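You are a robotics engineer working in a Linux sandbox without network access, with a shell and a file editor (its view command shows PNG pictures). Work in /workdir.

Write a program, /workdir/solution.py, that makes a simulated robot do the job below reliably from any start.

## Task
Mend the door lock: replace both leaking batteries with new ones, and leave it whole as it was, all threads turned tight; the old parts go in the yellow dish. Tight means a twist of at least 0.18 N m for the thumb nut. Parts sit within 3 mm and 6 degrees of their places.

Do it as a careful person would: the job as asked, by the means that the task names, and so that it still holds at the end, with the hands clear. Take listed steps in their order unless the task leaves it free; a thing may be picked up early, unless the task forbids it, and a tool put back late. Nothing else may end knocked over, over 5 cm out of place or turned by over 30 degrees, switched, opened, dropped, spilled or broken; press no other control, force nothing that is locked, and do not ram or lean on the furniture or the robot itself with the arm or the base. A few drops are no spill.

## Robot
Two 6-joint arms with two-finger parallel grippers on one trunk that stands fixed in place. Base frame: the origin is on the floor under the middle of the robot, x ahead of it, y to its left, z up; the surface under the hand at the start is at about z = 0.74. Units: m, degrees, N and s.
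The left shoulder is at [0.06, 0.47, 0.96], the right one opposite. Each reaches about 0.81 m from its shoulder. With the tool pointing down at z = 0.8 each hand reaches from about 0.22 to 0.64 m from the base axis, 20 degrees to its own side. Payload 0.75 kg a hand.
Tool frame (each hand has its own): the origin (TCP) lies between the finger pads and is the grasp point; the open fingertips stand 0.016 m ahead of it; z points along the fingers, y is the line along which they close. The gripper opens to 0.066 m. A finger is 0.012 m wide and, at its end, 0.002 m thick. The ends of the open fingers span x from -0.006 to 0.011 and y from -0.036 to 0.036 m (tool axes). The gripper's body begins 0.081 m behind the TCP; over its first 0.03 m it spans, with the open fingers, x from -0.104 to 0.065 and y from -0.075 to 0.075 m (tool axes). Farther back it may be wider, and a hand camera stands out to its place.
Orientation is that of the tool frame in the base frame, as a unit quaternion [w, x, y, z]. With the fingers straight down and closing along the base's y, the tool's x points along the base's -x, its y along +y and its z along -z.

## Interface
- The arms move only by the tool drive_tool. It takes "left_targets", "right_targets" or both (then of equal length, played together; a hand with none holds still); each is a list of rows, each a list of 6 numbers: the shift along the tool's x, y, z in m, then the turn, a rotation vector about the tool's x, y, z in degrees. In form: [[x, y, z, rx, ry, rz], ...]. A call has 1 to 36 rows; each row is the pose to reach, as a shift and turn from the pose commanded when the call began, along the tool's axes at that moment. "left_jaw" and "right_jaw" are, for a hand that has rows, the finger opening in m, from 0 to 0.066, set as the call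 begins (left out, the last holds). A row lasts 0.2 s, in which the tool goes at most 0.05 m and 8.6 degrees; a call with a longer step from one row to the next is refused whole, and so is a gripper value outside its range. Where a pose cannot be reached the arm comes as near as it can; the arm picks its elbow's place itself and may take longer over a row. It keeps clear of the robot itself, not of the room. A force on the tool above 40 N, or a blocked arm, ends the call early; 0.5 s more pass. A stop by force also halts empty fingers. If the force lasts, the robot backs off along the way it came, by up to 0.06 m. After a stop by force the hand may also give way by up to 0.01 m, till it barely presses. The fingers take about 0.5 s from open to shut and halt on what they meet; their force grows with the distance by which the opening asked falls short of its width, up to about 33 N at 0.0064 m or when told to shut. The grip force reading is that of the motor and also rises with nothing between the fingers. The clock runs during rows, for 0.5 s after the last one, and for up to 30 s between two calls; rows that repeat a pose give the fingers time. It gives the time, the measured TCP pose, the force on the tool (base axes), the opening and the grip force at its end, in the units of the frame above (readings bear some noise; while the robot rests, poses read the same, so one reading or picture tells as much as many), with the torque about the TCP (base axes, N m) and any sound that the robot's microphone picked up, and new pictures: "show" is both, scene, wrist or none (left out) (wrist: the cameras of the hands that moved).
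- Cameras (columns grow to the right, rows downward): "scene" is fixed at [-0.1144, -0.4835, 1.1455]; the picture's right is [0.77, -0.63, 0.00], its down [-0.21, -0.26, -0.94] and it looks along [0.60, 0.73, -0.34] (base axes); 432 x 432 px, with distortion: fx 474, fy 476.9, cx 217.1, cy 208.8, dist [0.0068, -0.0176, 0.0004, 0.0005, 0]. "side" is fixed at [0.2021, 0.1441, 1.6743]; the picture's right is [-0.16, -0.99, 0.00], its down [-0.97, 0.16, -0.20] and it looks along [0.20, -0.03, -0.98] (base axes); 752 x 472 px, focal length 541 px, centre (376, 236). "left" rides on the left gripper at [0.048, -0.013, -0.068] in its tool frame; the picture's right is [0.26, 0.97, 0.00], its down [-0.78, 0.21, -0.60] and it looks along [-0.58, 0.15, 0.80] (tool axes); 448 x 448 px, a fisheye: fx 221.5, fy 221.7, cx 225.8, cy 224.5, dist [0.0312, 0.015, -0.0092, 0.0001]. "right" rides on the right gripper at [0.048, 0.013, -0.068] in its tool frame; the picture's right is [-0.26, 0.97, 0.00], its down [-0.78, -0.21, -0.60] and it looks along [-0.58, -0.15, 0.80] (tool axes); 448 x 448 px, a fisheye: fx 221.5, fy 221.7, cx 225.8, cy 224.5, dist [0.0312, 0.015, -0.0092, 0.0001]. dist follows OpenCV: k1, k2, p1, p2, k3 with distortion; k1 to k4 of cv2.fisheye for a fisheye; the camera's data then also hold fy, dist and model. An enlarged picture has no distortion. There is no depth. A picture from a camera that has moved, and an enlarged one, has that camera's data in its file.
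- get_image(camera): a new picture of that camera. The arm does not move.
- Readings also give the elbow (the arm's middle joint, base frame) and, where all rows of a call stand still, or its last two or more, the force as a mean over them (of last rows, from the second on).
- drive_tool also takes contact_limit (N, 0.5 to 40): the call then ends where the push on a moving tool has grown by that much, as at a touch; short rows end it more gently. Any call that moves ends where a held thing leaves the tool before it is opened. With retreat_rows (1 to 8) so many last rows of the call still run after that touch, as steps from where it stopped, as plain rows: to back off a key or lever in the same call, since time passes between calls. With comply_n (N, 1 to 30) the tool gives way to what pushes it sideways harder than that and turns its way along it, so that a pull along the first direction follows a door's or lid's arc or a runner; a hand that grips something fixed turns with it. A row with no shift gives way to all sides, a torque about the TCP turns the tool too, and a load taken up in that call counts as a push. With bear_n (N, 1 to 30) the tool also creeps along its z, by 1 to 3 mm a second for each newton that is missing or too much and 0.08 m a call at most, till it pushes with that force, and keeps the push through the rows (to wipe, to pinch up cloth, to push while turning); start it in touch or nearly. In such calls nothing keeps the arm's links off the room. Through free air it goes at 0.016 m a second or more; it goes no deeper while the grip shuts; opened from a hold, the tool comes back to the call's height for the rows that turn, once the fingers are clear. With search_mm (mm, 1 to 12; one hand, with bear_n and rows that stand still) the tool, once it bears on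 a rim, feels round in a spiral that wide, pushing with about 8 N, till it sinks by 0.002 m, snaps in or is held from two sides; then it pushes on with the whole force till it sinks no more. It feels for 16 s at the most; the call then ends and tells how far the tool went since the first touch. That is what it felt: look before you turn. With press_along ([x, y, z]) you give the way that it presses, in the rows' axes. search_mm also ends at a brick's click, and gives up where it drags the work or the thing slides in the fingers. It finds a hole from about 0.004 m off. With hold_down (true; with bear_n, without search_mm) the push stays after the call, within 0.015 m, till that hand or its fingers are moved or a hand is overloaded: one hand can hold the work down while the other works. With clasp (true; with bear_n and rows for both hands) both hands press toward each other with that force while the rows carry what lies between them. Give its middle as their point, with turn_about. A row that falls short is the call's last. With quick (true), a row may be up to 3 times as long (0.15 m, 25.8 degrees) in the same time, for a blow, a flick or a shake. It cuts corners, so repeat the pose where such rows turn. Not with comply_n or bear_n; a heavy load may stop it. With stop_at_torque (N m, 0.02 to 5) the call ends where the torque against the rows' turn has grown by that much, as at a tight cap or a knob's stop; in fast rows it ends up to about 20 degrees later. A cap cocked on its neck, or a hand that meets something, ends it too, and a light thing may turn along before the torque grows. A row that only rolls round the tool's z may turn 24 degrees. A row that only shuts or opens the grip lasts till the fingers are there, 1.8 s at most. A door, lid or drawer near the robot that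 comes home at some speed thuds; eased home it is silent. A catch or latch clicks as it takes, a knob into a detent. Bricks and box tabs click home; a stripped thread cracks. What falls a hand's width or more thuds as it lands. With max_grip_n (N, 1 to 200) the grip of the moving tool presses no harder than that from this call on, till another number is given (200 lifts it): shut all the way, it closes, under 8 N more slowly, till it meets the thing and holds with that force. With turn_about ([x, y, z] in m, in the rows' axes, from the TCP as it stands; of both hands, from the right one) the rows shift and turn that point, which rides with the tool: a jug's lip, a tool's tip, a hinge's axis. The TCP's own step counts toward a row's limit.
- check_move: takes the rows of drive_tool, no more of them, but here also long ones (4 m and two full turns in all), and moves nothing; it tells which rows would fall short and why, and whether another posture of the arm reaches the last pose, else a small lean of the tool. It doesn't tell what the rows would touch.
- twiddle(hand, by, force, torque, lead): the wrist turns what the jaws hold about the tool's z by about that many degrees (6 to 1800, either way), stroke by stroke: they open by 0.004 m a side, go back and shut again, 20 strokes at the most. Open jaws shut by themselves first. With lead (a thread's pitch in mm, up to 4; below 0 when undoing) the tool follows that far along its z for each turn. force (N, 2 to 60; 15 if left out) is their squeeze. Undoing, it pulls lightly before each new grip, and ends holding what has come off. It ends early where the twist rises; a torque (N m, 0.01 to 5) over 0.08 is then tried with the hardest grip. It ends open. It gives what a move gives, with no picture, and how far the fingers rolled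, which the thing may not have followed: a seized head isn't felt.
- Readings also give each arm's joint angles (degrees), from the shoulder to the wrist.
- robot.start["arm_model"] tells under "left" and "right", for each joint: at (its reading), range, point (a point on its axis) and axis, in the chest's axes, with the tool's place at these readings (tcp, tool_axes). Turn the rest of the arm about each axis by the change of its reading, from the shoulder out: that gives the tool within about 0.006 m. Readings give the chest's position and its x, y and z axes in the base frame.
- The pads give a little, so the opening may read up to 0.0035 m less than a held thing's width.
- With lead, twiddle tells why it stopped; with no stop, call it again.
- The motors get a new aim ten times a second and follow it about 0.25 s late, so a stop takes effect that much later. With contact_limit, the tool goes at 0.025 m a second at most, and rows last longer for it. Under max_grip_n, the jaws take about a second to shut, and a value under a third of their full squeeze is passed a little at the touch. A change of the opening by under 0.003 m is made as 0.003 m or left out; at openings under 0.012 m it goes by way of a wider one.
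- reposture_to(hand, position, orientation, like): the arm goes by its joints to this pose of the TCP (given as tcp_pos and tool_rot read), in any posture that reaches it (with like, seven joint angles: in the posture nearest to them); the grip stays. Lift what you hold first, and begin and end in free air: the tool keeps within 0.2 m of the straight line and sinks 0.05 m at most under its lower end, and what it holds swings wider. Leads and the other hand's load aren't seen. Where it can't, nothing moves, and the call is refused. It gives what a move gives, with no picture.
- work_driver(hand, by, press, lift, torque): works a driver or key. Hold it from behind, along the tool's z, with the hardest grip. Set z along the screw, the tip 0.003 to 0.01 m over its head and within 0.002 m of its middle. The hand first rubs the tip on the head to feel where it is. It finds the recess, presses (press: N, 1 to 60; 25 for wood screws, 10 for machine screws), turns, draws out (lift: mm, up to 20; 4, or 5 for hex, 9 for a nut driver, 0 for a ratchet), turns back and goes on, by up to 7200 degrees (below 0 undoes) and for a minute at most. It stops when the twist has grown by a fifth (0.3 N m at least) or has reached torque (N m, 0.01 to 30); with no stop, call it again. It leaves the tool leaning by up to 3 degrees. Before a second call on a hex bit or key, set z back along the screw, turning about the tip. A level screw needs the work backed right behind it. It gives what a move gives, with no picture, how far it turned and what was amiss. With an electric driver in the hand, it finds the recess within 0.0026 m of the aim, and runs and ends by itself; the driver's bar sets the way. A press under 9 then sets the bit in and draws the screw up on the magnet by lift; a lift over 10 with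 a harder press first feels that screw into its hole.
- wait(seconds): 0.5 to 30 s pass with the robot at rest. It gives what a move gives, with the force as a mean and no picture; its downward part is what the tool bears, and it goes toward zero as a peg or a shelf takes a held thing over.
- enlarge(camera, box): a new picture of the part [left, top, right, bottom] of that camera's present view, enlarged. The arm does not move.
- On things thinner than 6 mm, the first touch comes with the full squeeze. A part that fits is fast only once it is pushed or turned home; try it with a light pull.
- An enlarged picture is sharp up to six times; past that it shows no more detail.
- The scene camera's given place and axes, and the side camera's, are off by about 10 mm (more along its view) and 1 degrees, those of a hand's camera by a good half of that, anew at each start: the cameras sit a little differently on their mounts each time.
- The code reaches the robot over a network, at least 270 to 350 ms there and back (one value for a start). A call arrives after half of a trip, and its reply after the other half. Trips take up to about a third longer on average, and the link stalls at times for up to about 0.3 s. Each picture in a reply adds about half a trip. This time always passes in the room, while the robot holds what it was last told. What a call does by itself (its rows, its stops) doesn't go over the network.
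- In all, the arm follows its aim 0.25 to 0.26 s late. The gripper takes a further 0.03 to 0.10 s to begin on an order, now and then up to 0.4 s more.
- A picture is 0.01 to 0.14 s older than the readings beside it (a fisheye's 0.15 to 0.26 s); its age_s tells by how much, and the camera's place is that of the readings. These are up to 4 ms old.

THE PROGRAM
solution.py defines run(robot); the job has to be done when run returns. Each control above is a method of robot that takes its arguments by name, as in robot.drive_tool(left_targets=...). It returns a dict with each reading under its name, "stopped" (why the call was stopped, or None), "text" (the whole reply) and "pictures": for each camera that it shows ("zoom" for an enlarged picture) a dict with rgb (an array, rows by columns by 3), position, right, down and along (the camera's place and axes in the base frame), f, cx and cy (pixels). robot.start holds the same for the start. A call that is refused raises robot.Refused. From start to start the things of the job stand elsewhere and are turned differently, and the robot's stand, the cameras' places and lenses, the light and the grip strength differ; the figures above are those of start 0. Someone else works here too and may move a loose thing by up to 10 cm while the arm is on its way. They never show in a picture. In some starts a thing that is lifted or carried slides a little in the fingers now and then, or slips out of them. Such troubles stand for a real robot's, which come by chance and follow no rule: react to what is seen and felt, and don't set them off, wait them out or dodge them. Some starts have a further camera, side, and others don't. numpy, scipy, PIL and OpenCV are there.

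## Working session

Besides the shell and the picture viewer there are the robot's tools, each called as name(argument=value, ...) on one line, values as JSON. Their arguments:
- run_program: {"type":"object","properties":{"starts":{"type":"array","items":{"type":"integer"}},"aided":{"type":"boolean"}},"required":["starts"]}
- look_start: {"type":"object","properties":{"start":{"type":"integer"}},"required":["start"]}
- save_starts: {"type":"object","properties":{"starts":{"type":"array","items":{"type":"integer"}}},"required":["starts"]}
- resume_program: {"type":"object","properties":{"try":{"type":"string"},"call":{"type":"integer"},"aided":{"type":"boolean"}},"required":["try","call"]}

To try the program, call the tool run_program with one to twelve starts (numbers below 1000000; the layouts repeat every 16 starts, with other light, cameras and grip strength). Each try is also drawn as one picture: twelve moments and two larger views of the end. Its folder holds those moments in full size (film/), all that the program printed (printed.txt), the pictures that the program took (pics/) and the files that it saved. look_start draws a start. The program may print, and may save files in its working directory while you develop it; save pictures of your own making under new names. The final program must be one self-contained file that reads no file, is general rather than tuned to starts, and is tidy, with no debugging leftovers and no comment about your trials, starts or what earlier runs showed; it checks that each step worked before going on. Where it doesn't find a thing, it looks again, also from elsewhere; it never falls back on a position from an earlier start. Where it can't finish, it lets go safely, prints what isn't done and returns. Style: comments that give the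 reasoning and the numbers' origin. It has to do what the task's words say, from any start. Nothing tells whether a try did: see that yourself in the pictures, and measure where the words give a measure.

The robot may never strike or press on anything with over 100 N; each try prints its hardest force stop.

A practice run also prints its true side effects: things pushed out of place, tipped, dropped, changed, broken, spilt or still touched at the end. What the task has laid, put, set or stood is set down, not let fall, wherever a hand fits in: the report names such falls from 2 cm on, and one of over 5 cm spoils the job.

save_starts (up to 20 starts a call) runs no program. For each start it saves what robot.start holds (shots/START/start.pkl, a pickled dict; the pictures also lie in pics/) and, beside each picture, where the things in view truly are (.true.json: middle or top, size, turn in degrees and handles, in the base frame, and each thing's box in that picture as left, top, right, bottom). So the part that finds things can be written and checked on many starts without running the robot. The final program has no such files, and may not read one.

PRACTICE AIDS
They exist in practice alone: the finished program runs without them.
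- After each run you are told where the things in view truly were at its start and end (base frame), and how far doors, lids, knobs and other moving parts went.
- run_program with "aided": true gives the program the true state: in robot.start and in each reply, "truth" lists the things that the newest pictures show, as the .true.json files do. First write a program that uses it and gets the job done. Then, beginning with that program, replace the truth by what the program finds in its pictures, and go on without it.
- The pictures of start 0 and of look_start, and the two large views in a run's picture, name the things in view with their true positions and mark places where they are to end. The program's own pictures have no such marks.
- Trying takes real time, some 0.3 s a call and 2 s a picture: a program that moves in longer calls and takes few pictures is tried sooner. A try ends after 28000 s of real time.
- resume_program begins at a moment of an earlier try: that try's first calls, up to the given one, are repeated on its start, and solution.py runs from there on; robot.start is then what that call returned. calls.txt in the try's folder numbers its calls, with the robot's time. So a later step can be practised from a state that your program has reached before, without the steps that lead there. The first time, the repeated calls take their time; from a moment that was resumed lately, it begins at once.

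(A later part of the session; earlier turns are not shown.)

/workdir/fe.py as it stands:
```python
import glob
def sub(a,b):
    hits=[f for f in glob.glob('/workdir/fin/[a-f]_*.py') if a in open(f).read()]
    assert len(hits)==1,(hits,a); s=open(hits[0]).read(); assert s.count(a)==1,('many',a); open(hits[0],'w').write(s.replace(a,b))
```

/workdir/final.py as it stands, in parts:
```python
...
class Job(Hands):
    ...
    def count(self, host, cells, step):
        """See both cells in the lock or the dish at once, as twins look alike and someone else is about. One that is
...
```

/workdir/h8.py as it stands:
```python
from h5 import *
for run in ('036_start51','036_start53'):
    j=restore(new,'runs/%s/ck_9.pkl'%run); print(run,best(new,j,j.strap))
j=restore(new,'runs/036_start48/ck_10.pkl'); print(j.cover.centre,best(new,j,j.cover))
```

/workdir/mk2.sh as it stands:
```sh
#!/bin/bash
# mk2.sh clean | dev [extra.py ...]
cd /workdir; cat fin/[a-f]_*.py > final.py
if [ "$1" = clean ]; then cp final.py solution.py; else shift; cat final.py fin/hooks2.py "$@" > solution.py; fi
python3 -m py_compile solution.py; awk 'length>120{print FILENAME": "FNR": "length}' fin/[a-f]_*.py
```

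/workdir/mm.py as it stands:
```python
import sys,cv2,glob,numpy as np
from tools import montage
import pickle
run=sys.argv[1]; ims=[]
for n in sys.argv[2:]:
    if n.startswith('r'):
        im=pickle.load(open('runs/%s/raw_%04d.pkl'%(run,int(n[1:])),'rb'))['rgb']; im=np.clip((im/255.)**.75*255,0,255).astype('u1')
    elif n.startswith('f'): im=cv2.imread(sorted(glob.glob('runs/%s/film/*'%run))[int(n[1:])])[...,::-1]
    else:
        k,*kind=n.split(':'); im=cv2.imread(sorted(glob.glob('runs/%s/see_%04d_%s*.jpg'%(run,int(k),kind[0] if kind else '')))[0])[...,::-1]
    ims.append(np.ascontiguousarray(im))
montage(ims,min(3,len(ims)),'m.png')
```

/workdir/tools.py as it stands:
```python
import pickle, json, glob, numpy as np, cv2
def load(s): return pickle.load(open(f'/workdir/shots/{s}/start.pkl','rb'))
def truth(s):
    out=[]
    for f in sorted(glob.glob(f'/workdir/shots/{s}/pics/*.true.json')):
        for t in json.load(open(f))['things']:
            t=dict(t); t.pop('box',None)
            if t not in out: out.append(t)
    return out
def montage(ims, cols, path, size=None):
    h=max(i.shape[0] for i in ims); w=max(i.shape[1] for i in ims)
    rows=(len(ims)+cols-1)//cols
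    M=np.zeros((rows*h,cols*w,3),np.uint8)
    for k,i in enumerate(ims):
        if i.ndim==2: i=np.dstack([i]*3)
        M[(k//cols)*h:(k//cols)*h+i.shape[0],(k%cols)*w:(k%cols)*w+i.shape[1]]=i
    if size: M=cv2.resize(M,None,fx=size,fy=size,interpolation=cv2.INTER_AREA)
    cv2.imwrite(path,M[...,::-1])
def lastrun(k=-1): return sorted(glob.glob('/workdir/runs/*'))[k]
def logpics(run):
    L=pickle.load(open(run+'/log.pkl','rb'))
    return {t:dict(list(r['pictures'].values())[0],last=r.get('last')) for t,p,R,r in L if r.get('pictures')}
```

View /workdir/m.png

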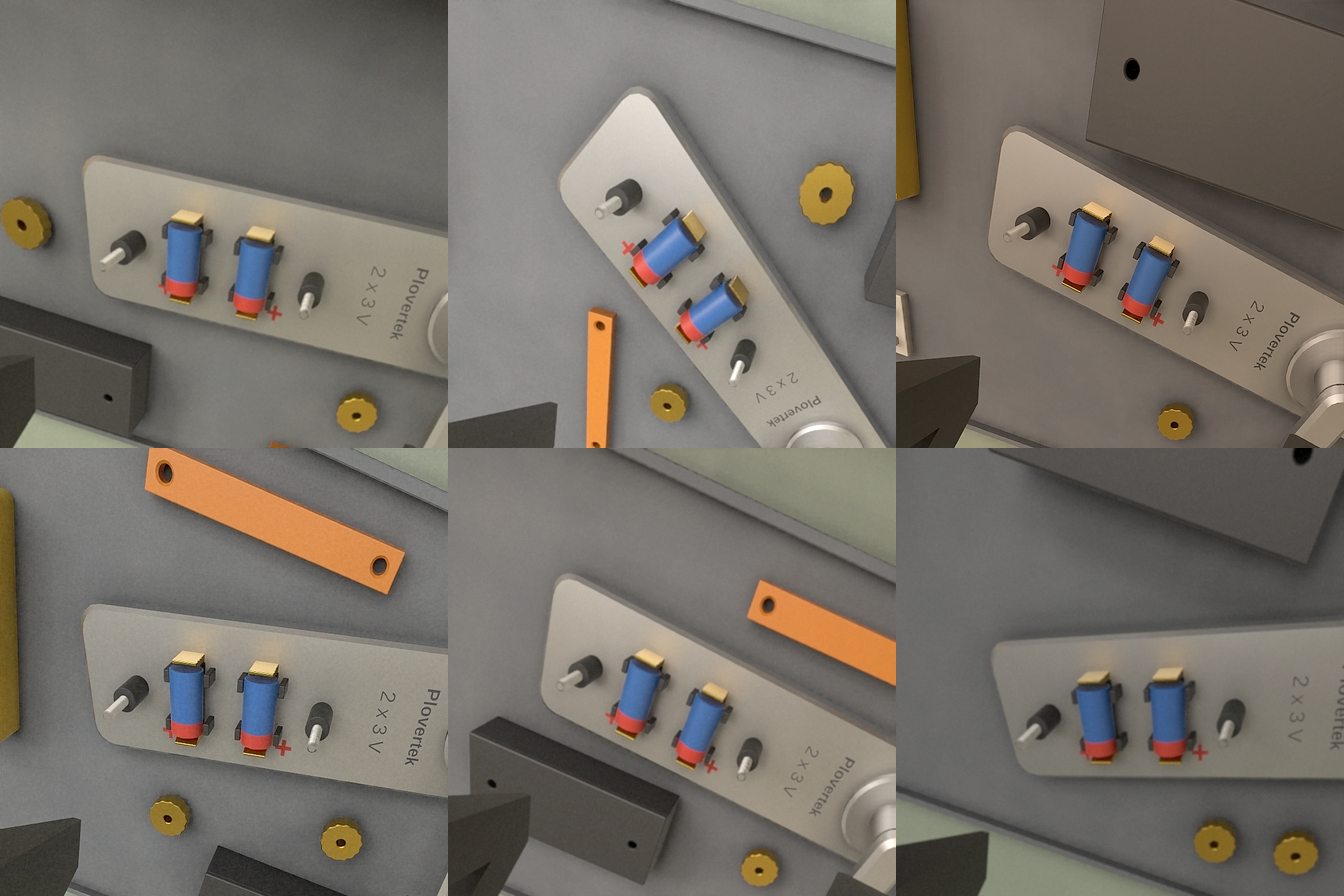

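```bash
cd /workdir; python3 - <<'E'
from fe import sub
sub('''            return (abs(grip.pitch) / 10 + abs(grip.slant) / (12 if loose_cell else 2)
                    + 2 * (loose_cell and grip.turn % 180 > 0)
                    + 3 * self.failed_grips.count((thing, grip.arm, grip.turn % 180)))
''','''            awkward = abs(grip.slant) / 12 + 2 * (grip.turn % 180 > 0) if loose_cell else abs(grip.slant) / 2
            return abs(grip.pitch) / 10 + awkward + 3 * self.failed_grips.count((thing, grip.arm, grip.turn % 180))
''')
E
./mk2.sh dev; python3 h8.py
```

```text
036_start51 l    0   0  -5  4.75
036_start53 l    0   0  -5  4.78
[0.25547348 0.1497429  0.76388037] l    0   0  -5  2.59
```

run_program(starts=[41,44,57,58,59,60,61,63,66,67,68,69])

```text
start 41: the program ran to its end; ended at 1193 s after 546 calls; force stops 0; side effects: none; picture: runs/044_start41/film.png
truly, at the start (base frame, m): door lock middle [0.408, 0.348, 0.778], turned -92.0 degrees; battery cover middle [0.374, 0.294, 0.779], turned -92.0 degrees; fresh battery middle [0.394, 0.162, 0.754], turned 86.0 degrees; fresh battery middle [0.502, 0.049, 0.761], turned 178.0 degrees; thumb nut middle [0.375, 0.344, 0.803], turned -92.0 degrees; thumb nut middle [0.372, 0.244, 0.803], turned -92.0 degrees; yellow dish top [0.284, 0.029, 0.75], turned -96.0 degrees; yellow dish middle [0.284, 0.029, 0.758], turned -96.0 degrees; cell rest middle [0.419, 0.02, 0.753], turned -96.0 degrees; repair tray middle [0.364, 0.217, 0.747], turned -96.0 degrees; recycling tub middle [0.468, -0.26, 0.75], turned -90.0 degrees
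truly, at the end (base frame, m): door lock middle [0.404, 0.347, 0.778], turned -94.0 degrees; battery cover middle [0.367, 0.294, 0.779], turned -94.0 degrees; fresh battery middle [0.369, 0.313, 0.773], turned -94.0 degrees; fresh battery middle [0.366, 0.276, 0.774], turned 89.0 degrees; thumb nut middle [0.371, 0.344, 0.803], turned 35.0 degrees; thumb nut middle [0.363, 0.245, 0.803], turned 22.0 degrees; leaking battery middle [0.283, 0.026, 0.759], turned -97.0 degrees; leaking battery middle [0.305, 0.054, 0.759], turned -81.0 degrees; yellow dish top [0.285, 0.029, 0.75], turned -96.0 degrees; recycling tub middle [0.468, -0.26, 0.75], turned -90.0 degrees; repair tray middle [0.365, 0.216, 0.747], turned -96.0 degrees
Both cells are changed, the old ones lie in the dish, and the lock is closed with its nuts tight.

start 44: the program ran to its end; ended at 1298 s after 572 calls; force stops 0; side effects: none; picture: runs/044_start44/film.png
truly, at the start (base frame, m): door lock middle [0.361, 0.298, 0.778], turned -77.0 degrees; battery cover middle [0.341, 0.237, 0.779], turned -77.0 degrees; fresh battery middle [0.58, 0.031, 0.749], turned 144.0 degrees; fresh battery middle [0.433, 0.084, 0.76], turned -155.0 degrees; thumb nut middle [0.33, 0.286, 0.803], turned -77.0 degrees; thumb nut middle [0.353, 0.188, 0.803], turned -77.0 degrees; yellow dish top [0.3, 0.032, 0.75], turned -91.0 degrees; yellow dish middle [0.3, 0.032, 0.758], turned -91.0 degrees; cell rest middle [0.435, 0.035, 0.753], turned -91.0 degrees; repair tray middle [0.362, 0.226, 0.747], turned -91.0 degrees; recycling tub middle [0.468, -0.21, 0.75], turned -90.0 degrees
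truly, at the end (base frame, m): door lock middle [0.354, 0.297, 0.778], turned -79.0 degrees; battery cover middle [0.334, 0.236, 0.779], turned -79.0 degrees; fresh battery middle [0.337, 0.218, 0.773], turned 101.0 degrees; fresh battery middle [0.329, 0.255, 0.774], turned -78.0 degrees; thumb nut middle [0.323, 0.285, 0.803], turned 23.0 degrees; thumb nut middle [0.342, 0.187, 0.803], turned 44.0 degrees; leaking battery middle [0.306, 0.032, 0.759], turned -77.0 degrees; leaking battery middle [0.311, -0.001, 0.759], turned -1.0 degrees; yellow dish top [0.301, 0.03, 0.75], turned -91.0 degrees; repair tray middle [0.363, 0.226, 0.747], turned -91.0 degrees; recycling tub middle [0.468, -0.21, 0.75], turned -90.0 degrees; green tea tin middle [0.418, -0.83, 0.777], turned -90.0 degrees
Both cells are changed, the old ones lie in the dish, and the lock is closed with its nuts tight.

start 57: the program ran to its end; ended at 1256 s after 573 calls; force stops 0; side effects: none; picture: runs/044_start57/film.png
truly, at the start (base frame, m): door lock middle [0.408, 0.348, 0.778], turned -92.0 degrees; battery cover middle [0.374, 0.294, 0.779], turned -92.0 degrees; fresh battery middle [0.394, 0.162, 0.754], turned 86.0 degrees; fresh battery middle [0.502, 0.049, 0.761], turned 178.0 degrees; thumb nut middle [0.375, 0.344, 0.803], turned -92.0 degrees; thumb nut middle [0.372, 0.244, 0.803], turned -92.0 degrees; yellow dish top [0.284, 0.029, 0.75], turned -96.0 degrees; yellow dish middle [0.284, 0.029, 0.758], turned -96.0 degrees; cell rest middle [0.419, 0.02, 0.753], turned -96.0 degrees; repair tray middle [0.364, 0.217, 0.747], turned -96.0 degrees; recycling tub middle [0.468, -0.26, 0.75], turned -90.0 degrees
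truly, at the end (base frame, m): door lock middle [0.404, 0.346, 0.778], turned -94.0 degrees; battery strap middle [0.367, 0.294, 0.787], turned -94.0 degrees; battery cover middle [0.367, 0.293, 0.779], turned -94.0 degrees; fresh battery middle [0.369, 0.313, 0.773], turned -94.0 degrees; fresh battery middle [0.366, 0.275, 0.773], turned 86.0 degrees; thumb nut middle [0.371, 0.344, 0.803], turned 13.0 degrees; thumb nut middle [0.364, 0.244, 0.803], turned 28.0 degrees; leaking battery middle [0.289, 0.026, 0.759], turned -97.0 degrees; leaking battery middle [0.287, 0.06, 0.759], turned -6.0 degrees; yellow dish top [0.285, 0.028, 0.75], turned -96.0 degrees; repair tray middle [0.365, 0.216, 0.747], turned -96.0 degrees; recycling tub middle [0.468, -0.26, 0.75], turned -90.0 degrees
Trying again, as there is no sign of the fresh cell.
Both cells are changed, the old ones lie in the dish, and the lock is closed with its nuts tight.

start 58: the program ran to its end; ended at 1472 s after 638 calls; force stops 0; side effects: none; picture: runs/044_start58/film.png
truly, at the start (base frame, m): door lock middle [0.413, 0.183, 0.778], turned -126.0 degrees; battery cover middle [0.354, 0.158, 0.779], turned -126.0 degrees; fresh battery middle [0.535, -0.005, 0.754], turned -156.0 degrees; fresh battery middle [0.589, -0.073, 0.748], turned 175.0 degrees; thumb nut middle [0.383, 0.198, 0.803], turned -126.0 degrees; thumb nut middle [0.324, 0.118, 0.803], turned -126.0 degrees; yellow dish top [0.346, -0.075, 0.75], turned -87.0 degrees; yellow dish middle [0.346, -0.075, 0.758], turned -87.0 degrees; cell rest middle [0.481, -0.064, 0.753], turned -87.0 degrees; repair tray middle [0.398, 0.122, 0.747], turned -87.0 degrees; recycling tub middle [0.518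, -0.26, 0.75], turned -90.0 degrees; leaflet middle [0.738, 0.1, 0.873], turned -85.0 degrees
truly, at the end (base frame, m): door lock middle [0.403, 0.188, 0.778], turned -132.0 degrees; battery cover middle [0.341, 0.169, 0.779], turned -132.0 degrees; fresh battery middle [0.354, 0.183, 0.774], turned 47.0 degrees; fresh battery middle [0.329, 0.155, 0.774], turned -133.0 degrees; thumb nut middle [0.375, 0.206, 0.803], turned -76.0 degrees; thumb nut middle [0.308, 0.132, 0.803], turned -34.0 degrees; leaking battery middle [0.342, -0.064, 0.759], turned -132.0 degrees; leaking battery middle [0.347, -0.104, 0.759], turned -133.0 degrees; yellow dish top [0.348, -0.077, 0.75], turned -87.0 degrees; recycling tub middle [0.518, -0.26, 0.75], turned -90.0 degrees; repair tray middle [0.399, 0.121, 0.747], turned -87.0 degrees
Trying again, as there is no sign of the fresh cell.
Trying again, as the fresh cell did not go in.
Trying again, as the fresh cell did not go in.
Trying again, as the fresh cell has slid in the fingers.
Both cells are changed, the old ones lie in the dish, and the lock is closed with its nuts tight.

start 59: the program ran to its end; ended at 1349 s after 607 calls; force stops 0; side effects: none; picture: runs/044_start59/film.png
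truly, at the start (base frame, m): door lock middle [0.379, 0.202, 0.778], turned -73.0 degrees; battery cover middle [0.364, 0.139, 0.779], turned -73.0 degrees; fresh battery middle [0.46, -0.171, 0.748], turned 86.0 degrees; fresh battery middle [0.537, 0.02, 0.748], turned -17.0 degrees; thumb nut middle [0.349, 0.187, 0.803], turned -73.0 degrees; thumb nut middle [0.379, 0.092, 0.803], turned -73.0 degrees; yellow dish top [0.289, -0.061, 0.75], turned -91.0 degrees; yellow dish middle [0.289, -0.061, 0.758], turned -91.0 degrees; cell rest middle [0.424, -0.058, 0.753], turned -91.0 degrees; repair tray middle [0.353, 0.133, 0.747], turned -91.0 degrees; recycling tub middle [0.468, -0.26, 0.75], turned -90.0 degrees; leaflet middle [0.71, 0.116, 0.873], turned -80.0 degrees
truly, at the end (base frame, m): door lock middle [0.379, 0.2, 0.778], turned -73.0 degrees; battery cover middle [0.363, 0.138, 0.779], turned -73.0 degrees; fresh battery middle [0.369, 0.12, 0.773], turned -73.0 degrees; fresh battery middle [0.358, 0.156, 0.774], turned -72.0 degrees; thumb nut middle [0.349, 0.186, 0.803], turned 35.0 degrees; thumb nut middle [0.378, 0.09, 0.803], turned 45.0 degrees; leaking battery middle [0.295, -0.061, 0.759], turned -77.0 degrees; leaking battery middle [0.285, -0.029, 0.759], turned -2.0 degrees; yellow dish top [0.29, -0.062, 0.75], turned -91.0 degrees; recycling tub middle [0.468, -0.26, 0.75], turned -90.0 degrees; repair tray middle [0.354, 0.132, 0.747], turned -91.0 degrees
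Trying again, as there is no sign of the thumb nut.
Trying again, as there is no sign of the thumb nut.
Trying again, as there is no sign of the thumb nut.
Both cells are changed, the old ones lie in the dish, and the lock is closed with its nuts tight.

start 60: the program ran to its end; ended at 1218 s after 536 calls; force stops 0; side effects: none; picture: runs/044_start60/film.png
truly, at the start (base frame, m): door lock middle [0.361, 0.298, 0.778], turned -77.0 degrees; battery cover middle [0.341, 0.237, 0.779], turned -77.0 degrees; fresh battery middle [0.58, 0.031, 0.749], turned 144.0 degrees; fresh battery middle [0.433, 0.084, 0.76], turned -155.0 degrees; thumb nut middle [0.33, 0.286, 0.803], turned -77.0 degrees; thumb nut middle [0.353, 0.188, 0.803], turned -77.0 degrees; yellow dish top [0.3, 0.032, 0.75], turned -91.0 degrees; yellow dish middle [0.3, 0.032, 0.758], turned -91.0 degrees; cell rest middle [0.435, 0.035, 0.753], turned -91.0 degrees; repair tray middle [0.362, 0.226, 0.747], turned -91.0 degrees; recycling tub middle [0.468, -0.21, 0.75], turned -90.0 degrees; leaflet middle [0.736, 0.295, 0.873], turned -95.0 degrees
truly, at the end (base frame, m): door lock middle [0.358, 0.296, 0.778], turned -79.0 degrees; battery cover middle [0.336, 0.236, 0.779], turned -78.0 degrees; fresh battery middle [0.34, 0.217, 0.773], turned 101.0 degrees; fresh battery middle [0.333, 0.255, 0.774], turned -79.0 degrees; thumb nut middle [0.326, 0.285, 0.803], turned 11.0 degrees; thumb nut middle [0.346, 0.187, 0.803], turned 44.0 degrees; leaking battery middle [0.298, 0.038, 0.759], turned -76.0 degrees; leaking battery middle [0.306, 0.003, 0.759], turned -76.0 degrees; yellow dish top [0.301, 0.031, 0.75], turned -91.0 degrees; repair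 tray middle [0.363, 0.226, 0.747], turned -91.0 degrees; recycling tub middle [0.468, -0.21, 0.75], turned -90.0 degrees; green tea tin middle [0.418, -0.83, 0.777], turned -90.0 degrees
Both cells are changed, the old ones lie in the dish, and the lock is closed with its nuts tight.

start 61: the program ran to its end; ended at 1329 s after 585 calls; force stops 0; side effects: none; picture: runs/044_start61/film.png
truly, at the start (base frame, m): door lock middle [0.357, 0.203, 0.778], turned -96.0 degrees; battery cover middle [0.319, 0.151, 0.779], turned -96.0 degrees; fresh battery middle [0.484, 0.163, 0.762], turned -58.0 degrees; fresh battery middle [0.473, 0.038, 0.759], turned -91.0 degrees; thumb nut middle [0.324, 0.201, 0.803], turned -96.0 degrees; thumb nut middle [0.313, 0.102, 0.803], turned -96.0 degrees; yellow dish top [0.29, -0.063, 0.75], turned -86.0 degrees; yellow dish middle [0.29, -0.063, 0.758], turned -86.0 degrees; cell rest middle [0.425, -0.049, 0.753], turned -86.0 degrees; repair tray middle [0.337, 0.135, 0.747], turned -86.0 degrees; recycling tub middle [0.418, -0.26, 0.75], turned -90.0 degrees; leaflet middle [0.636, 0.08, 0.873], turned -88.0 degrees
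truly, at the end (base frame, m): door lock middle [0.352, 0.202, 0.778], turned -99.0 degrees; battery cover middle [0.312, 0.153, 0.779], turned -99.0 degrees; fresh battery middle [0.309, 0.134, 0.773], turned -99.0 degrees; fresh battery middle [0.315, 0.171, 0.774], turned -99.0 degrees; thumb nut middle [0.319, 0.202, 0.803], turned 45.0 degrees; thumb nut middle [0.303, 0.103, 0.803], turned 53.0 degrees; leaking battery middle [0.289, -0.061, 0.759], turned -102.0 degrees; leaking battery middle [0.302, -0.031, 0.759], turned -162.0 degrees; yellow dish top [0.291, -0.065, 0.75], turned -86.0 degrees; recycling tub middle [0.418, -0.26, 0.75], turned -90.0 degrees; repair tray middle [0.338, 0.134, 0.747], turned -86.0 degrees
Trying again, as the fingers did not close on the leaking cell.
Trying again, as the fingers did not close on the leaking cell.
Both cells are changed, the old ones lie in the dish, and the lock is closed with its nuts tight.

start 63: the program ran to its end; ended at 1274 s after 589 calls; force stops 1, the hardest at 40 N; side effects: none; picture: runs/044_start63/film.png
truly, at the start (base frame, m): door lock middle [0.395, 0.249, 0.778], turned -81.0 degrees; battery cover middle [0.37, 0.19, 0.779], turned -81.0 degrees; fresh battery middle [0.284, 0.224, 0.755], turned 0.0 degrees; fresh battery middle [0.514, 0.172, 0.748], turned 144.0 degrees; thumb nut middle [0.363, 0.24, 0.803], turned -81.0 degrees; thumb nut middle [0.378, 0.141, 0.803], turned -81.0 degrees; yellow dish top [0.304, 0.026, 0.75], turned -83.0 degrees; yellow dish middle [0.304, 0.026, 0.758], turned -83.0 degrees; cell rest middle [0.437, 0.047, 0.753], turned -83.0 degrees; recycling tub middle [0.418, -0.21, 0.75], turned -90.0 degrees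; repair tray middle [0.34, 0.226, 0.747], turned -83.0 degrees; leaflet middle [0.663, 0.192, 0.873], turned -88.0 degrees
truly, at the end (base frame, m): door lock middle [0.395, 0.248, 0.778], turned -82.0 degrees; battery cover middle [0.37, 0.19, 0.779], turned -82.0 degrees; fresh battery middle [0.372, 0.17, 0.773], turned -82.0 degrees; fresh battery middle [0.367, 0.208, 0.773], turned -82.0 degrees; thumb nut middle [0.363, 0.238, 0.803], turned 9.0 degrees; thumb nut middle [0.376, 0.139, 0.803], turned 78.0 degrees; leaking battery middle [0.308, 0.029, 0.759], turned -83.0 degrees; leaking battery middle [0.292, -0.002, 0.759], turned -53.0 degrees; yellow dish top [0.305, 0.025, 0.75], turned -83.0 degrees; repair tray middle [0.341, 0.225, 0.747], turned -83.0 degrees; recycling tub middle [0.418, -0.21, 0.75], turned -90.0 degrees; green tea tin middle [0.368, -0.83, 0.777], turned -90.0 degrees
Trying again, as the fingers did not get round the fresh cell.
Trying again, as the fingers did not get round the fresh cell.
Trying again, as the fingers did not get round the fresh cell.
Both cells are changed, the old ones lie in the dish, and the lock is closed with its nuts tight.

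start 66: the program ran to its end; ended at 1354 s after 594 calls; force stops 0; side effects: none; picture: runs/044_start66/film.png
truly, at the start (base frame, m): door lock middle [0.405, 0.137, 0.778], turned -92.0 degrees; battery cover middle [0.37, 0.084, 0.779], turned -92.0 degrees; fresh battery middle [0.588, -0.191, 0.748], turned 178.0 degrees; fresh battery middle [0.411, -0.082, 0.754], turned 97.0 degrees; thumb nut middle [0.372, 0.134, 0.803], turned -92.0 degrees; thumb nut middle [0.368, 0.034, 0.803], turned -92.0 degrees; yellow dish top [0.36, -0.189, 0.75], turned -88.0 degrees; yellow dish middle [0.36, -0.189, 0.758], turned -88.0 degrees; repair tray middle [0.415, 0.008, 0.747], turned -88.0 degrees; cell rest middle [0.495, -0.18, 0.753], turned -88.0 degrees; recycling tub middle [0.468, -0.41, 0.75], turned -90.0 degrees; leaflet middle [0.728, 0.037, 0.873], turned -87.0 degrees
truly, at the end (base frame, m): door lock middle [0.404, 0.136, 0.778], turned -93.0 degrees; battery cover middle [0.368, 0.084, 0.779], turned -94.0 degrees; fresh battery middle [0.367, 0.064, 0.774], turned -97.0 degrees; fresh battery middle [0.369, 0.102, 0.774], turned -94.0 degrees; thumb nut middle [0.371, 0.133, 0.803], turned 3.0 degrees; thumb nut middle [0.365, 0.034, 0.803], turned 8.0 degrees; leaking battery middle [0.366, -0.184, 0.759], turned -88.0 degrees; leaking battery middle [0.347, -0.214, 0.759], turned -58.0 degrees; yellow dish top [0.361, -0.188, 0.75], turned -89.0 degrees; recycling tub middle [0.468, -0.41, 0.75], turned -90.0 degrees; yellow dish middle [0.361, -0.188, 0.758], turned -89.0 degrees; cell rest middle [0.495, -0.18, 0.753], turned -88.0 degrees
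Both cells are changed, the old ones lie in the dish, and the lock is closed with its nuts tight.

start 67: the program ran to its end; ended at 1491 s after 673 calls; force stops 0; side effects: none; picture: runs/044_start67/film.png
truly, at the start (base frame, m): door lock middle [0.387, 0.139, 0.778], turned -110.0 degrees; battery cover middle [0.338, 0.099, 0.779], turned -110.0 degrees; fresh battery middle [0.322, -0.162, 0.754], turned 148.0 degrees; fresh battery middle [0.432, -0.221, 0.758], turned -171.0 degrees; thumb nut middle [0.355, 0.146, 0.803], turned -110.0 degrees; thumb nut middle [0.321, 0.052, 0.803], turned -110.0 degrees; yellow dish top [0.25, -0.123, 0.75], turned -97.0 degrees; cell rest middle [0.385, -0.134, 0.753], turned -97.0 degrees; yellow dish middle [0.25, -0.123, 0.758], turned -97.0 degrees; repair tray middle [0.333, 0.064, 0.747], turned -97.0 degrees; recycling tub middle [0.418, -0.36, 0.75], turned -90.0 degrees
truly, at the end (base frame, m): door lock middle [0.383, 0.14, 0.778], turned -112.0 degrees; battery cover middle [0.332, 0.102, 0.779], turned -112.0 degrees; fresh battery middle [0.34, 0.119, 0.773], turned -112.0 degrees; fresh battery middle [0.326, 0.084, 0.774], turned -115.0 degrees; thumb nut middle [0.351, 0.148, 0.803], turned 19.0 degrees; thumb nut middle [0.314, 0.055, 0.803], turned -4.0 degrees; leaking battery middle [0.272, -0.103, 0.759], turned -98.0 degrees; leaking battery middle [0.267, -0.136, 0.759], turned -96.0 degrees; yellow dish top [0.25, -0.121, 0.75], turned -97.0 degrees; recycling tub middle [0.418, -0.36, 0.75], turned -90.0 degrees; cell rest middle [0.385, -0.134, 0.753], turned -97.0 degrees; yellow dish middle [0.25, -0.121, 0.758], turned -97.0 degrees
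Trying again, as the fingers did not close on the strap.
Both cells are changed, the old ones lie in the dish, and the lock is closed with its nuts tight.

start 68: the program ran to its end; ended at 799 s after 337 calls; force stops 0; side effects: none; picture: runs/044_start68/film.png
truly, at the start (base frame, m): door lock middle [0.413, 0.28, 0.778], turned -114.0 degrees; battery cover middle [0.36, 0.243, 0.779], turned -114.0 degrees; fresh battery middle [0.519, 0.022, 0.758], turned 100.0 degrees; fresh battery middle [0.528, -0.041, 0.754], turned -179.0 degrees; thumb nut middle [0.381, 0.289, 0.803], turned -114.0 degrees; thumb nut middle [0.34, 0.197, 0.803], turned -114.0 degrees; yellow dish top [0.358, 0.041, 0.75], turned -89.0 degrees; yellow dish middle [0.358, 0.041, 0.758], turned -89.0 degrees; cell rest middle [0.467, -0.025, 0.753], turned -89.0 degrees; repair tray middle [0.387, 0.163, 0.747], turned -89.0 degrees; recycling tub middle [0.418, -0.21, 0.75], turned -90.0 degrees; leaflet middle [0.677, 0.122, 0.873], turned -87.0 degrees
truly, at the end (base frame, m): door lock middle [0.412, 0.28, 0.778], turned -115.0 degrees; battery strap middle [0.453, 0.167, 0.75], turned -89.0 degrees; battery cover middle [0.29, 0.35, 0.763], turned -89.0 degrees; fresh battery middle [0.443, 0.07, 0.755], turned -178.0 degrees; fresh battery middle [0.529, -0.041, 0.754], turned -179.0 degrees; thumb nut middle [0.451, 0.266, 0.753], turned -41.0 degrees; thumb nut middle [0.403, 0.167, 0.753], turned -50.0 degrees; leaking battery middle [0.362, 0.042, 0.759], turned -120.0 degrees; leaking battery middle [0.344, 0.016, 0.759], turned -120.0 degrees; yellow dish top [0.358, 0.041, 0.75], turned -89.0 degrees; recycling tub middle [0.418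, -0.21, 0.75], turned -90.0 degrees; repair tray middle [0.387, 0.163, 0.747], turned -89.0 degrees; green tea tin middle [0.368, -0.83, 0.777], turned -90.0 degrees
Trying again, as the fingers did not close on the fresh cell.
Trying again, as there is no sign of the fresh cell.
Stopped, as the fresh cell cannot be taken square. Not done: put in a fresh cell; put in a fresh cell; count the fresh cells in the lock; put on the strap; put on the cover; put on and tighten a thumb nut; put on and tighten a thumb nut; count the leaking cells in the dish.

start 69: the program ran to its end; ended at 1390 s after 593 calls; force stops 0; side effects: none; picture: runs/044_start69/film.png
truly, at the start (base frame, m): door lock middle [0.334, 0.186, 0.778], turned -85.0 degrees; battery cover middle [0.306, 0.129, 0.779], turned -85.0 degrees; fresh battery middle [0.308, -0.013, 0.755], turned 129.0 degrees; fresh battery middle [0.42, -0.093, 0.754], turned -177.0 degrees; thumb nut middle [0.302, 0.179, 0.803], turned -85.0 degrees; thumb nut middle [0.31, 0.079, 0.803], turned -85.0 degrees; yellow dish top [0.32, -0.128, 0.75], turned -85.0 degrees; yellow dish middle [0.32, -0.128, 0.758], turned -85.0 degrees; repair tray middle [0.364, 0.071, 0.747], turned -85.0 degrees; cell rest middle [0.454, -0.112, 0.753], turned -85.0 degrees
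truly, at the end (base frame, m): door lock middle [0.33, 0.186, 0.778], turned -87.0 degrees; battery cover middle [0.3, 0.129, 0.779], turned -87.0 degrees; fresh battery middle [0.299, 0.148, 0.773], turned -87.0 degrees; fresh battery middle [0.301, 0.11, 0.774], turned -88.0 degrees; thumb nut middle [0.298, 0.179, 0.803], turned 42.0 degrees; thumb nut middle [0.303, 0.079, 0.803], turned 15.0 degrees; leaking battery middle [0.309, -0.105, 0.759], turned -130.0 degrees; leaking battery middle [0.314, -0.153, 0.759], turned -99.0 degrees; yellow dish top [0.32, -0.127, 0.75], turned -85.0 degrees; recycling tub middle [0.468, -0.31, 0.75], turned -90.0 degrees; yellow dish middle [0.32, -0.127, 0.758], turned -85.0 degrees
Trying again, as the thumb nut slipped out of the fingers.
Both cells are changed, the old ones lie in the dish, and the lock is closed with its nuts tight.
```

```bash
cd /workdir; grep "thing" runs/044_start68/log.txt | head -16; awk '/STEP 6/{f=1} f' runs/044_start68/log.txt | cut -c1-190 | grep -v -E "probe|see #[0-9]+ . (tray|cell rest|yellow)" | head -130
```

```text
STEP -1 find the things on the bench
   thing thumb nut [337.67 193.94 802.82] -116 tilt 0.1
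   thing thumb nut [380.94 284.09 802.65] -116 tilt 0.1
   thing cover [359.3  238.97 778.74] -116 tilt 0.1
   thing strap [359.3  238.99 787.24] -116 tilt 0.1
   thing leaking cell [367.52 256.09 772.71] -26 tilt 0.1
   thing leaking cell [351.08 221.83 772.77] -26 tilt 0.1
   thing tray [383.2  160.32 744.99] 90 tilt 0.2
   thing leaflet [572.  101.9 740. ] -89 tilt 0.0
   thing lock [359.3  238.94 761.74] -116 tilt 0.1
   thing yellow dish [350.75  37.13 758.59] 89 tilt 0.0
   thing green tub [ 401.47 -215.65  749.3 ] 88 tilt 0.0
   thing fresh cell [510.7   14.51 757.7 ] -171 tilt 13.4
   thing cell rest [457.72 -30.82 755.81] 90 tilt 0.1
   thing fresh cell [518.42 -47.67 753.71] 89 tilt 0.6
STEP 6 put in a fresh cell
   cheapest 2.53 ['left', 0, 5, 20]
   see #236 l fresh cell share 0.85 n 74 chi 10 moved [ 0.6 -1.9 -0.1] [-0.1  0.2  0.4]
   cheapest 2.53 ['left', 0, 5, 20]
   see #238 l fresh cell share 0.82 n 73 chi 8 moved [-0.5 -0.9 -0.6] [-0.   1.7  0.8]
    settle l #242 t 556 p [506.2  24.9 786.2] err [-0.3 -0.6  0.3] rot [-0.1 -0.   0.3] w 27.5 F [-4.3, 3.5, -1.7] q6 -144
lower True l #243 t 559 p [506.7  18.1 766.1] err [-2. -1. -1.] rot [0.1 0.4 0.1] w 27.5 F [-8.1, 7.5, -2.9] q6 -144
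PRINT Trying again, as the fingers did not close on the fresh cell.
   cheapest 5.59 ['left', 0, 10, 15]
   see #248 l fresh cell share 0.00 n 74 chi 0 moved [ 0. -0. -0.] [-0. -0. -0.]
   see #248 l fresh cell share 0.00 n 74 chi 1 moved [-3.5  0.4 -1. ] [-0.1  0.   0.2]
   see #248 l fresh cell share 0.21 n 65 chi 21 moved [-7.5 49.8 -2.8] [-6.8  0.5 24.4]
PRINT Trying again, as there is no sign of the fresh cell.
   spots fresh cell [[520.0, -50.0, 754.0, 94], [412.0, 46.0, 754.0, 94]]
   see #253 l fresh cell share 0.77 n 75 chi 3 moved [1.3 0.5 5.9] [ 0.  -5.6 -4.6]
   FOUND fresh cell [411.15  47.18 759.93] None
   cheapest 4.62 ['left', 270, 0, 0]
   see #255 l fresh cell share 0.88 n 47 chi 10 moved [-1.9  1.9 -2.8] [-0.1  0.8  0.1]
   cheapest 5.29 ['left', 270, 5, 0]
   see #257 l fresh cell share 0.83 n 51 chi 3 moved [-0.4 -0.6 -1. ] [0.  1.4 0.2]
    settle l #261 t 621 p [415.5  43.6 784.5] err [-0.2  0.2 -1. ] rot [ 0.2  0.2 -0.3] w 45.1 F [-7.6, 8.4, -1.7] q6 43
lower True l #262 t 623 p [414.8  43.6 764.8] err [ 0.8 -1.  -0.8] rot [-0.1 -0.2  0.3] w 45.1 F [7.2, -7.6, -2.2] q6 44
      shut l #263 t 625 p [414.6  43.6 765. ]  w 32.3 F [8.2, -8.8, 0.1] q6 44
lifts True l #264 t 627 p [415.2  42.8 780.2]  w 32.3 F [2.4, -2.3, -1.5] q6 44
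   see #266 l fresh cell share 0.69 n 70 chi 3 moved [-0.  -0.4 -0.8] [0.  0.4 0.5]
   see #266 l fresh cell share 0.69 n 70 chi 3 moved [-0.  -0.4 -0.8] [0.  0.4 0.5]
   cheapest 1.06 [[0.439, 0.063, 0.746], 90, 0]
   see #268 l fresh cell share 0.78 n 70 chi 1 moved [-0.  -0.1 -0.3] [-0.2  0.5 -0.4]
   see #268 l fresh cell share 0.78 n 70 chi 1 moved [-0.  -0.1 -0.3] [-0.2  0.5 -0.4]
lower True l #272 t 642 p [442.9  61.8 765.7] err [ 0.2 -0.8  1.4] rot [-0.2 -0.   0. ] w 32.3 F [-11.0, 10.2, 0.0] q6 41
   see #275 l fresh cell share 0.93 n 73 chi 3 moved [-0.4  1.9  1.9] [ 0. -0. -1.]
   cheapest 4.60 ['left', 270, 0, 0]
   see #277 l fresh cell share 0.85 n 73 chi 0 moved [ 0.  -0.   0.2] [-0.  0. -0.]
   cheapest 4.60 ['left', 270, 0, 0]
   see #279 l fresh cell share 0.91 n 73 chi 1 moved [0.  0.3 0.5] [-0.  0.  0.]
    settle l #281 t 669 p [441.7  61.2 786.2] err [ 0.5 -0.4 -0.2] rot [-0.2 -0.2 -0.1] w 45.4 F [10.0, -9.6, -0.9] q6 40
lower True l #282 t 672 p [439.3  63.8 762. ] err [-1.8  2.2 -4.4] rot [ 0.5  0.4 -0.1] w 45.4 F [-0.9, 1.9, -2.4] q6 40
      shut l #283 t 674 p [439.5  63.3 762.5]  w 32.3 F [-0.7, 1.2, 1.3] q6 40
lifts True l #284 t 676 p [439.9  62.8 777.3]  w 32.3 F [4.9, -4.4, -1.8] q6 40
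   see #286 l fresh cell share 0.82 n 71 chi 5 moved [ 0.1 -0.8 -2.1] [0.  0.4 0.1]
   see #286 l fresh cell share 0.82 n 71 chi 5 moved [ 0.1 -0.8 -2.1] [0.  0.4 0.1]
   cheapest 0.72 [[0.439, 0.063, 0.746], 90, 0]
   see #288 l fresh cell share 0.81 n 71 chi 0 moved [ 0.1 -0.2 -0.2] [-0.   0.2 -0. ]
lower True l #290 t 686 p [439.8  63.3 762. ] err [-0.2  0.7  0.2] rot [ 0.   0.2 -0.1] w 32.3 F [9.8, -10.8, 0.2] q6 41
   see #293 l fresh cell share 0.92 n 73 chi 3 moved [-0.5  0.9  1.8] [-0.  -0.   0.2]
   cheapest 4.60 ['left', 270, 0, 0]
   see #295 l fresh cell share 0.85 n 73 chi 1 moved [-0.3 -0.2  0.2] [-0.  0. -0.]
   cheapest 4.60 ['left', 270, 0, 0]
   see #297 l fresh cell share 0.92 n 73 chi 2 moved [0.5 0.1 0.6] [-0.   0.  -0.1]
    settle l #300 t 715 p [441.6  63.2 786.8] err [0.1 0.  0.5] rot [ 0.  -0.1  0.1] w 45.4 F [2.7, -2.9, -0.6] q6 41
lower True l #301 t 718 p [441.5  63.4 764.6] err [ 0.   0.2 -1.7] rot [ 0.1 -0.1  0.1] w 45.4 F [-1.3, 0.2, -2.3] q6 41
      shut l #302 t 720 p [441.7  63.2 765. ]  w 32.3 F [-1.7, 1.9, 0.5] q6 41
lifts True l #303 t 722 p [442.5  63.5 779.1]  w 32.3 F [10.6, -11.5, -1.7] q6 41
   see #305 l fresh cell share 0.79 n 69 chi 2 moved [-0.  -0.6 -1.5] [ 0.   0.2 -0.2]
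   see #305 l fresh cell share 0.79 n 69 chi 2 moved [-0.  -0.6 -1.5] [ 0.   0.2 -0.2]
   cheapest 0.71 [[0.439, 0.063, 0.746], 90, 0]
   see #307 l fresh cell share 0.79 n 69 chi 0 moved [-0. -0. -0.] [ 0.   0.3 -0.1]
lower True l #311 t 736 p [442.   62.7 765.1] err [-0.1 -0.1  1.2] rot [ 0.1  0.  -0. ] w 32.3 F [2.3, -3.4, -0.3] q6 41
   see #314 l fresh cell share 0.92 n 73 chi 3 moved [-0.8 -1.7  1.8] [-0.  -0.   0.1]
   cheapest 4.60 ['left', 270, 0, 0]
   see #316 l fresh cell share 0.85 n 73 chi 0 moved [-0.2 -0.2  0.2] [-0.  0. -0.]
   cheapest 4.60 ['left', 270, 0, 0]
   see #318 l fresh cell share 0.93 n 73 chi 1 moved [0.1 0.1 0.6] [-0.  0.  0.]
    settle l #322 t 767 p [444.5  60.7 783. ] err [ 0.6 -1.1 -3.2] rot [-0.4 -0.2  0. ] w 45.4 F [2.5, -1.5, -3.4] q6 41
lower True l #323 t 770 p [442.6  62.7 765.2] err [-1.3  0.9 -1. ] rot [0.1 0.3 0. ] w 45.4 F [-6.0, 5.2, -2.2] q6 41
      shut l #324 t 772 p [442.8  62.4 765.6]  w 32.3 F [-2.5, 2.9, 0.1] q6 41
lifts True l #325 t 774 p [442.9  62.1 779.8]  w 32.3 F [11.8, -10.5, -1.0] q6 41
   see #327 l fresh cell share 0.82 n 70 chi 2 moved [-0.1 -0.4 -1.5] [ 0.   0.3 -0.1]
   see #327 l fresh cell share 0.82 n 70 chi 2 moved [-0.1 -0.4 -1.5] [ 0.   0.3 -0.1]
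   cheapest 0.72 [[0.439, 0.063, 0.746], 90, 0]
   see #329 l fresh cell share 0.82 n 71 chi 1 moved [ 0.1 -0.3 -0.4] [ 0.   0.4 -0.2]
lower True l #331 t 784 p [440.5  63.8 765.1] err [-0.4  1.   0.5] rot [ 0.   0.3 -0.3] w 32.3 F [1.9, -2.4, 0.7] q6 40
   see #334 l fresh cell share 0.93 n 73 chi 2 moved [-0.5  0.6  1.5] [-0.  -0.   0.2]
PRINT Stopped, as the fresh cell cannot be taken square. Not done: put in a fresh cell; put in a fresh cell; count the fresh cells in the lock; put on the strap; put on the cover; put on and
```

```bash
cd /workdir; python3 mm.py 044_start68 236:fresh 238:fresh r248 253 r277 f-1
```

```text
(no output)
```

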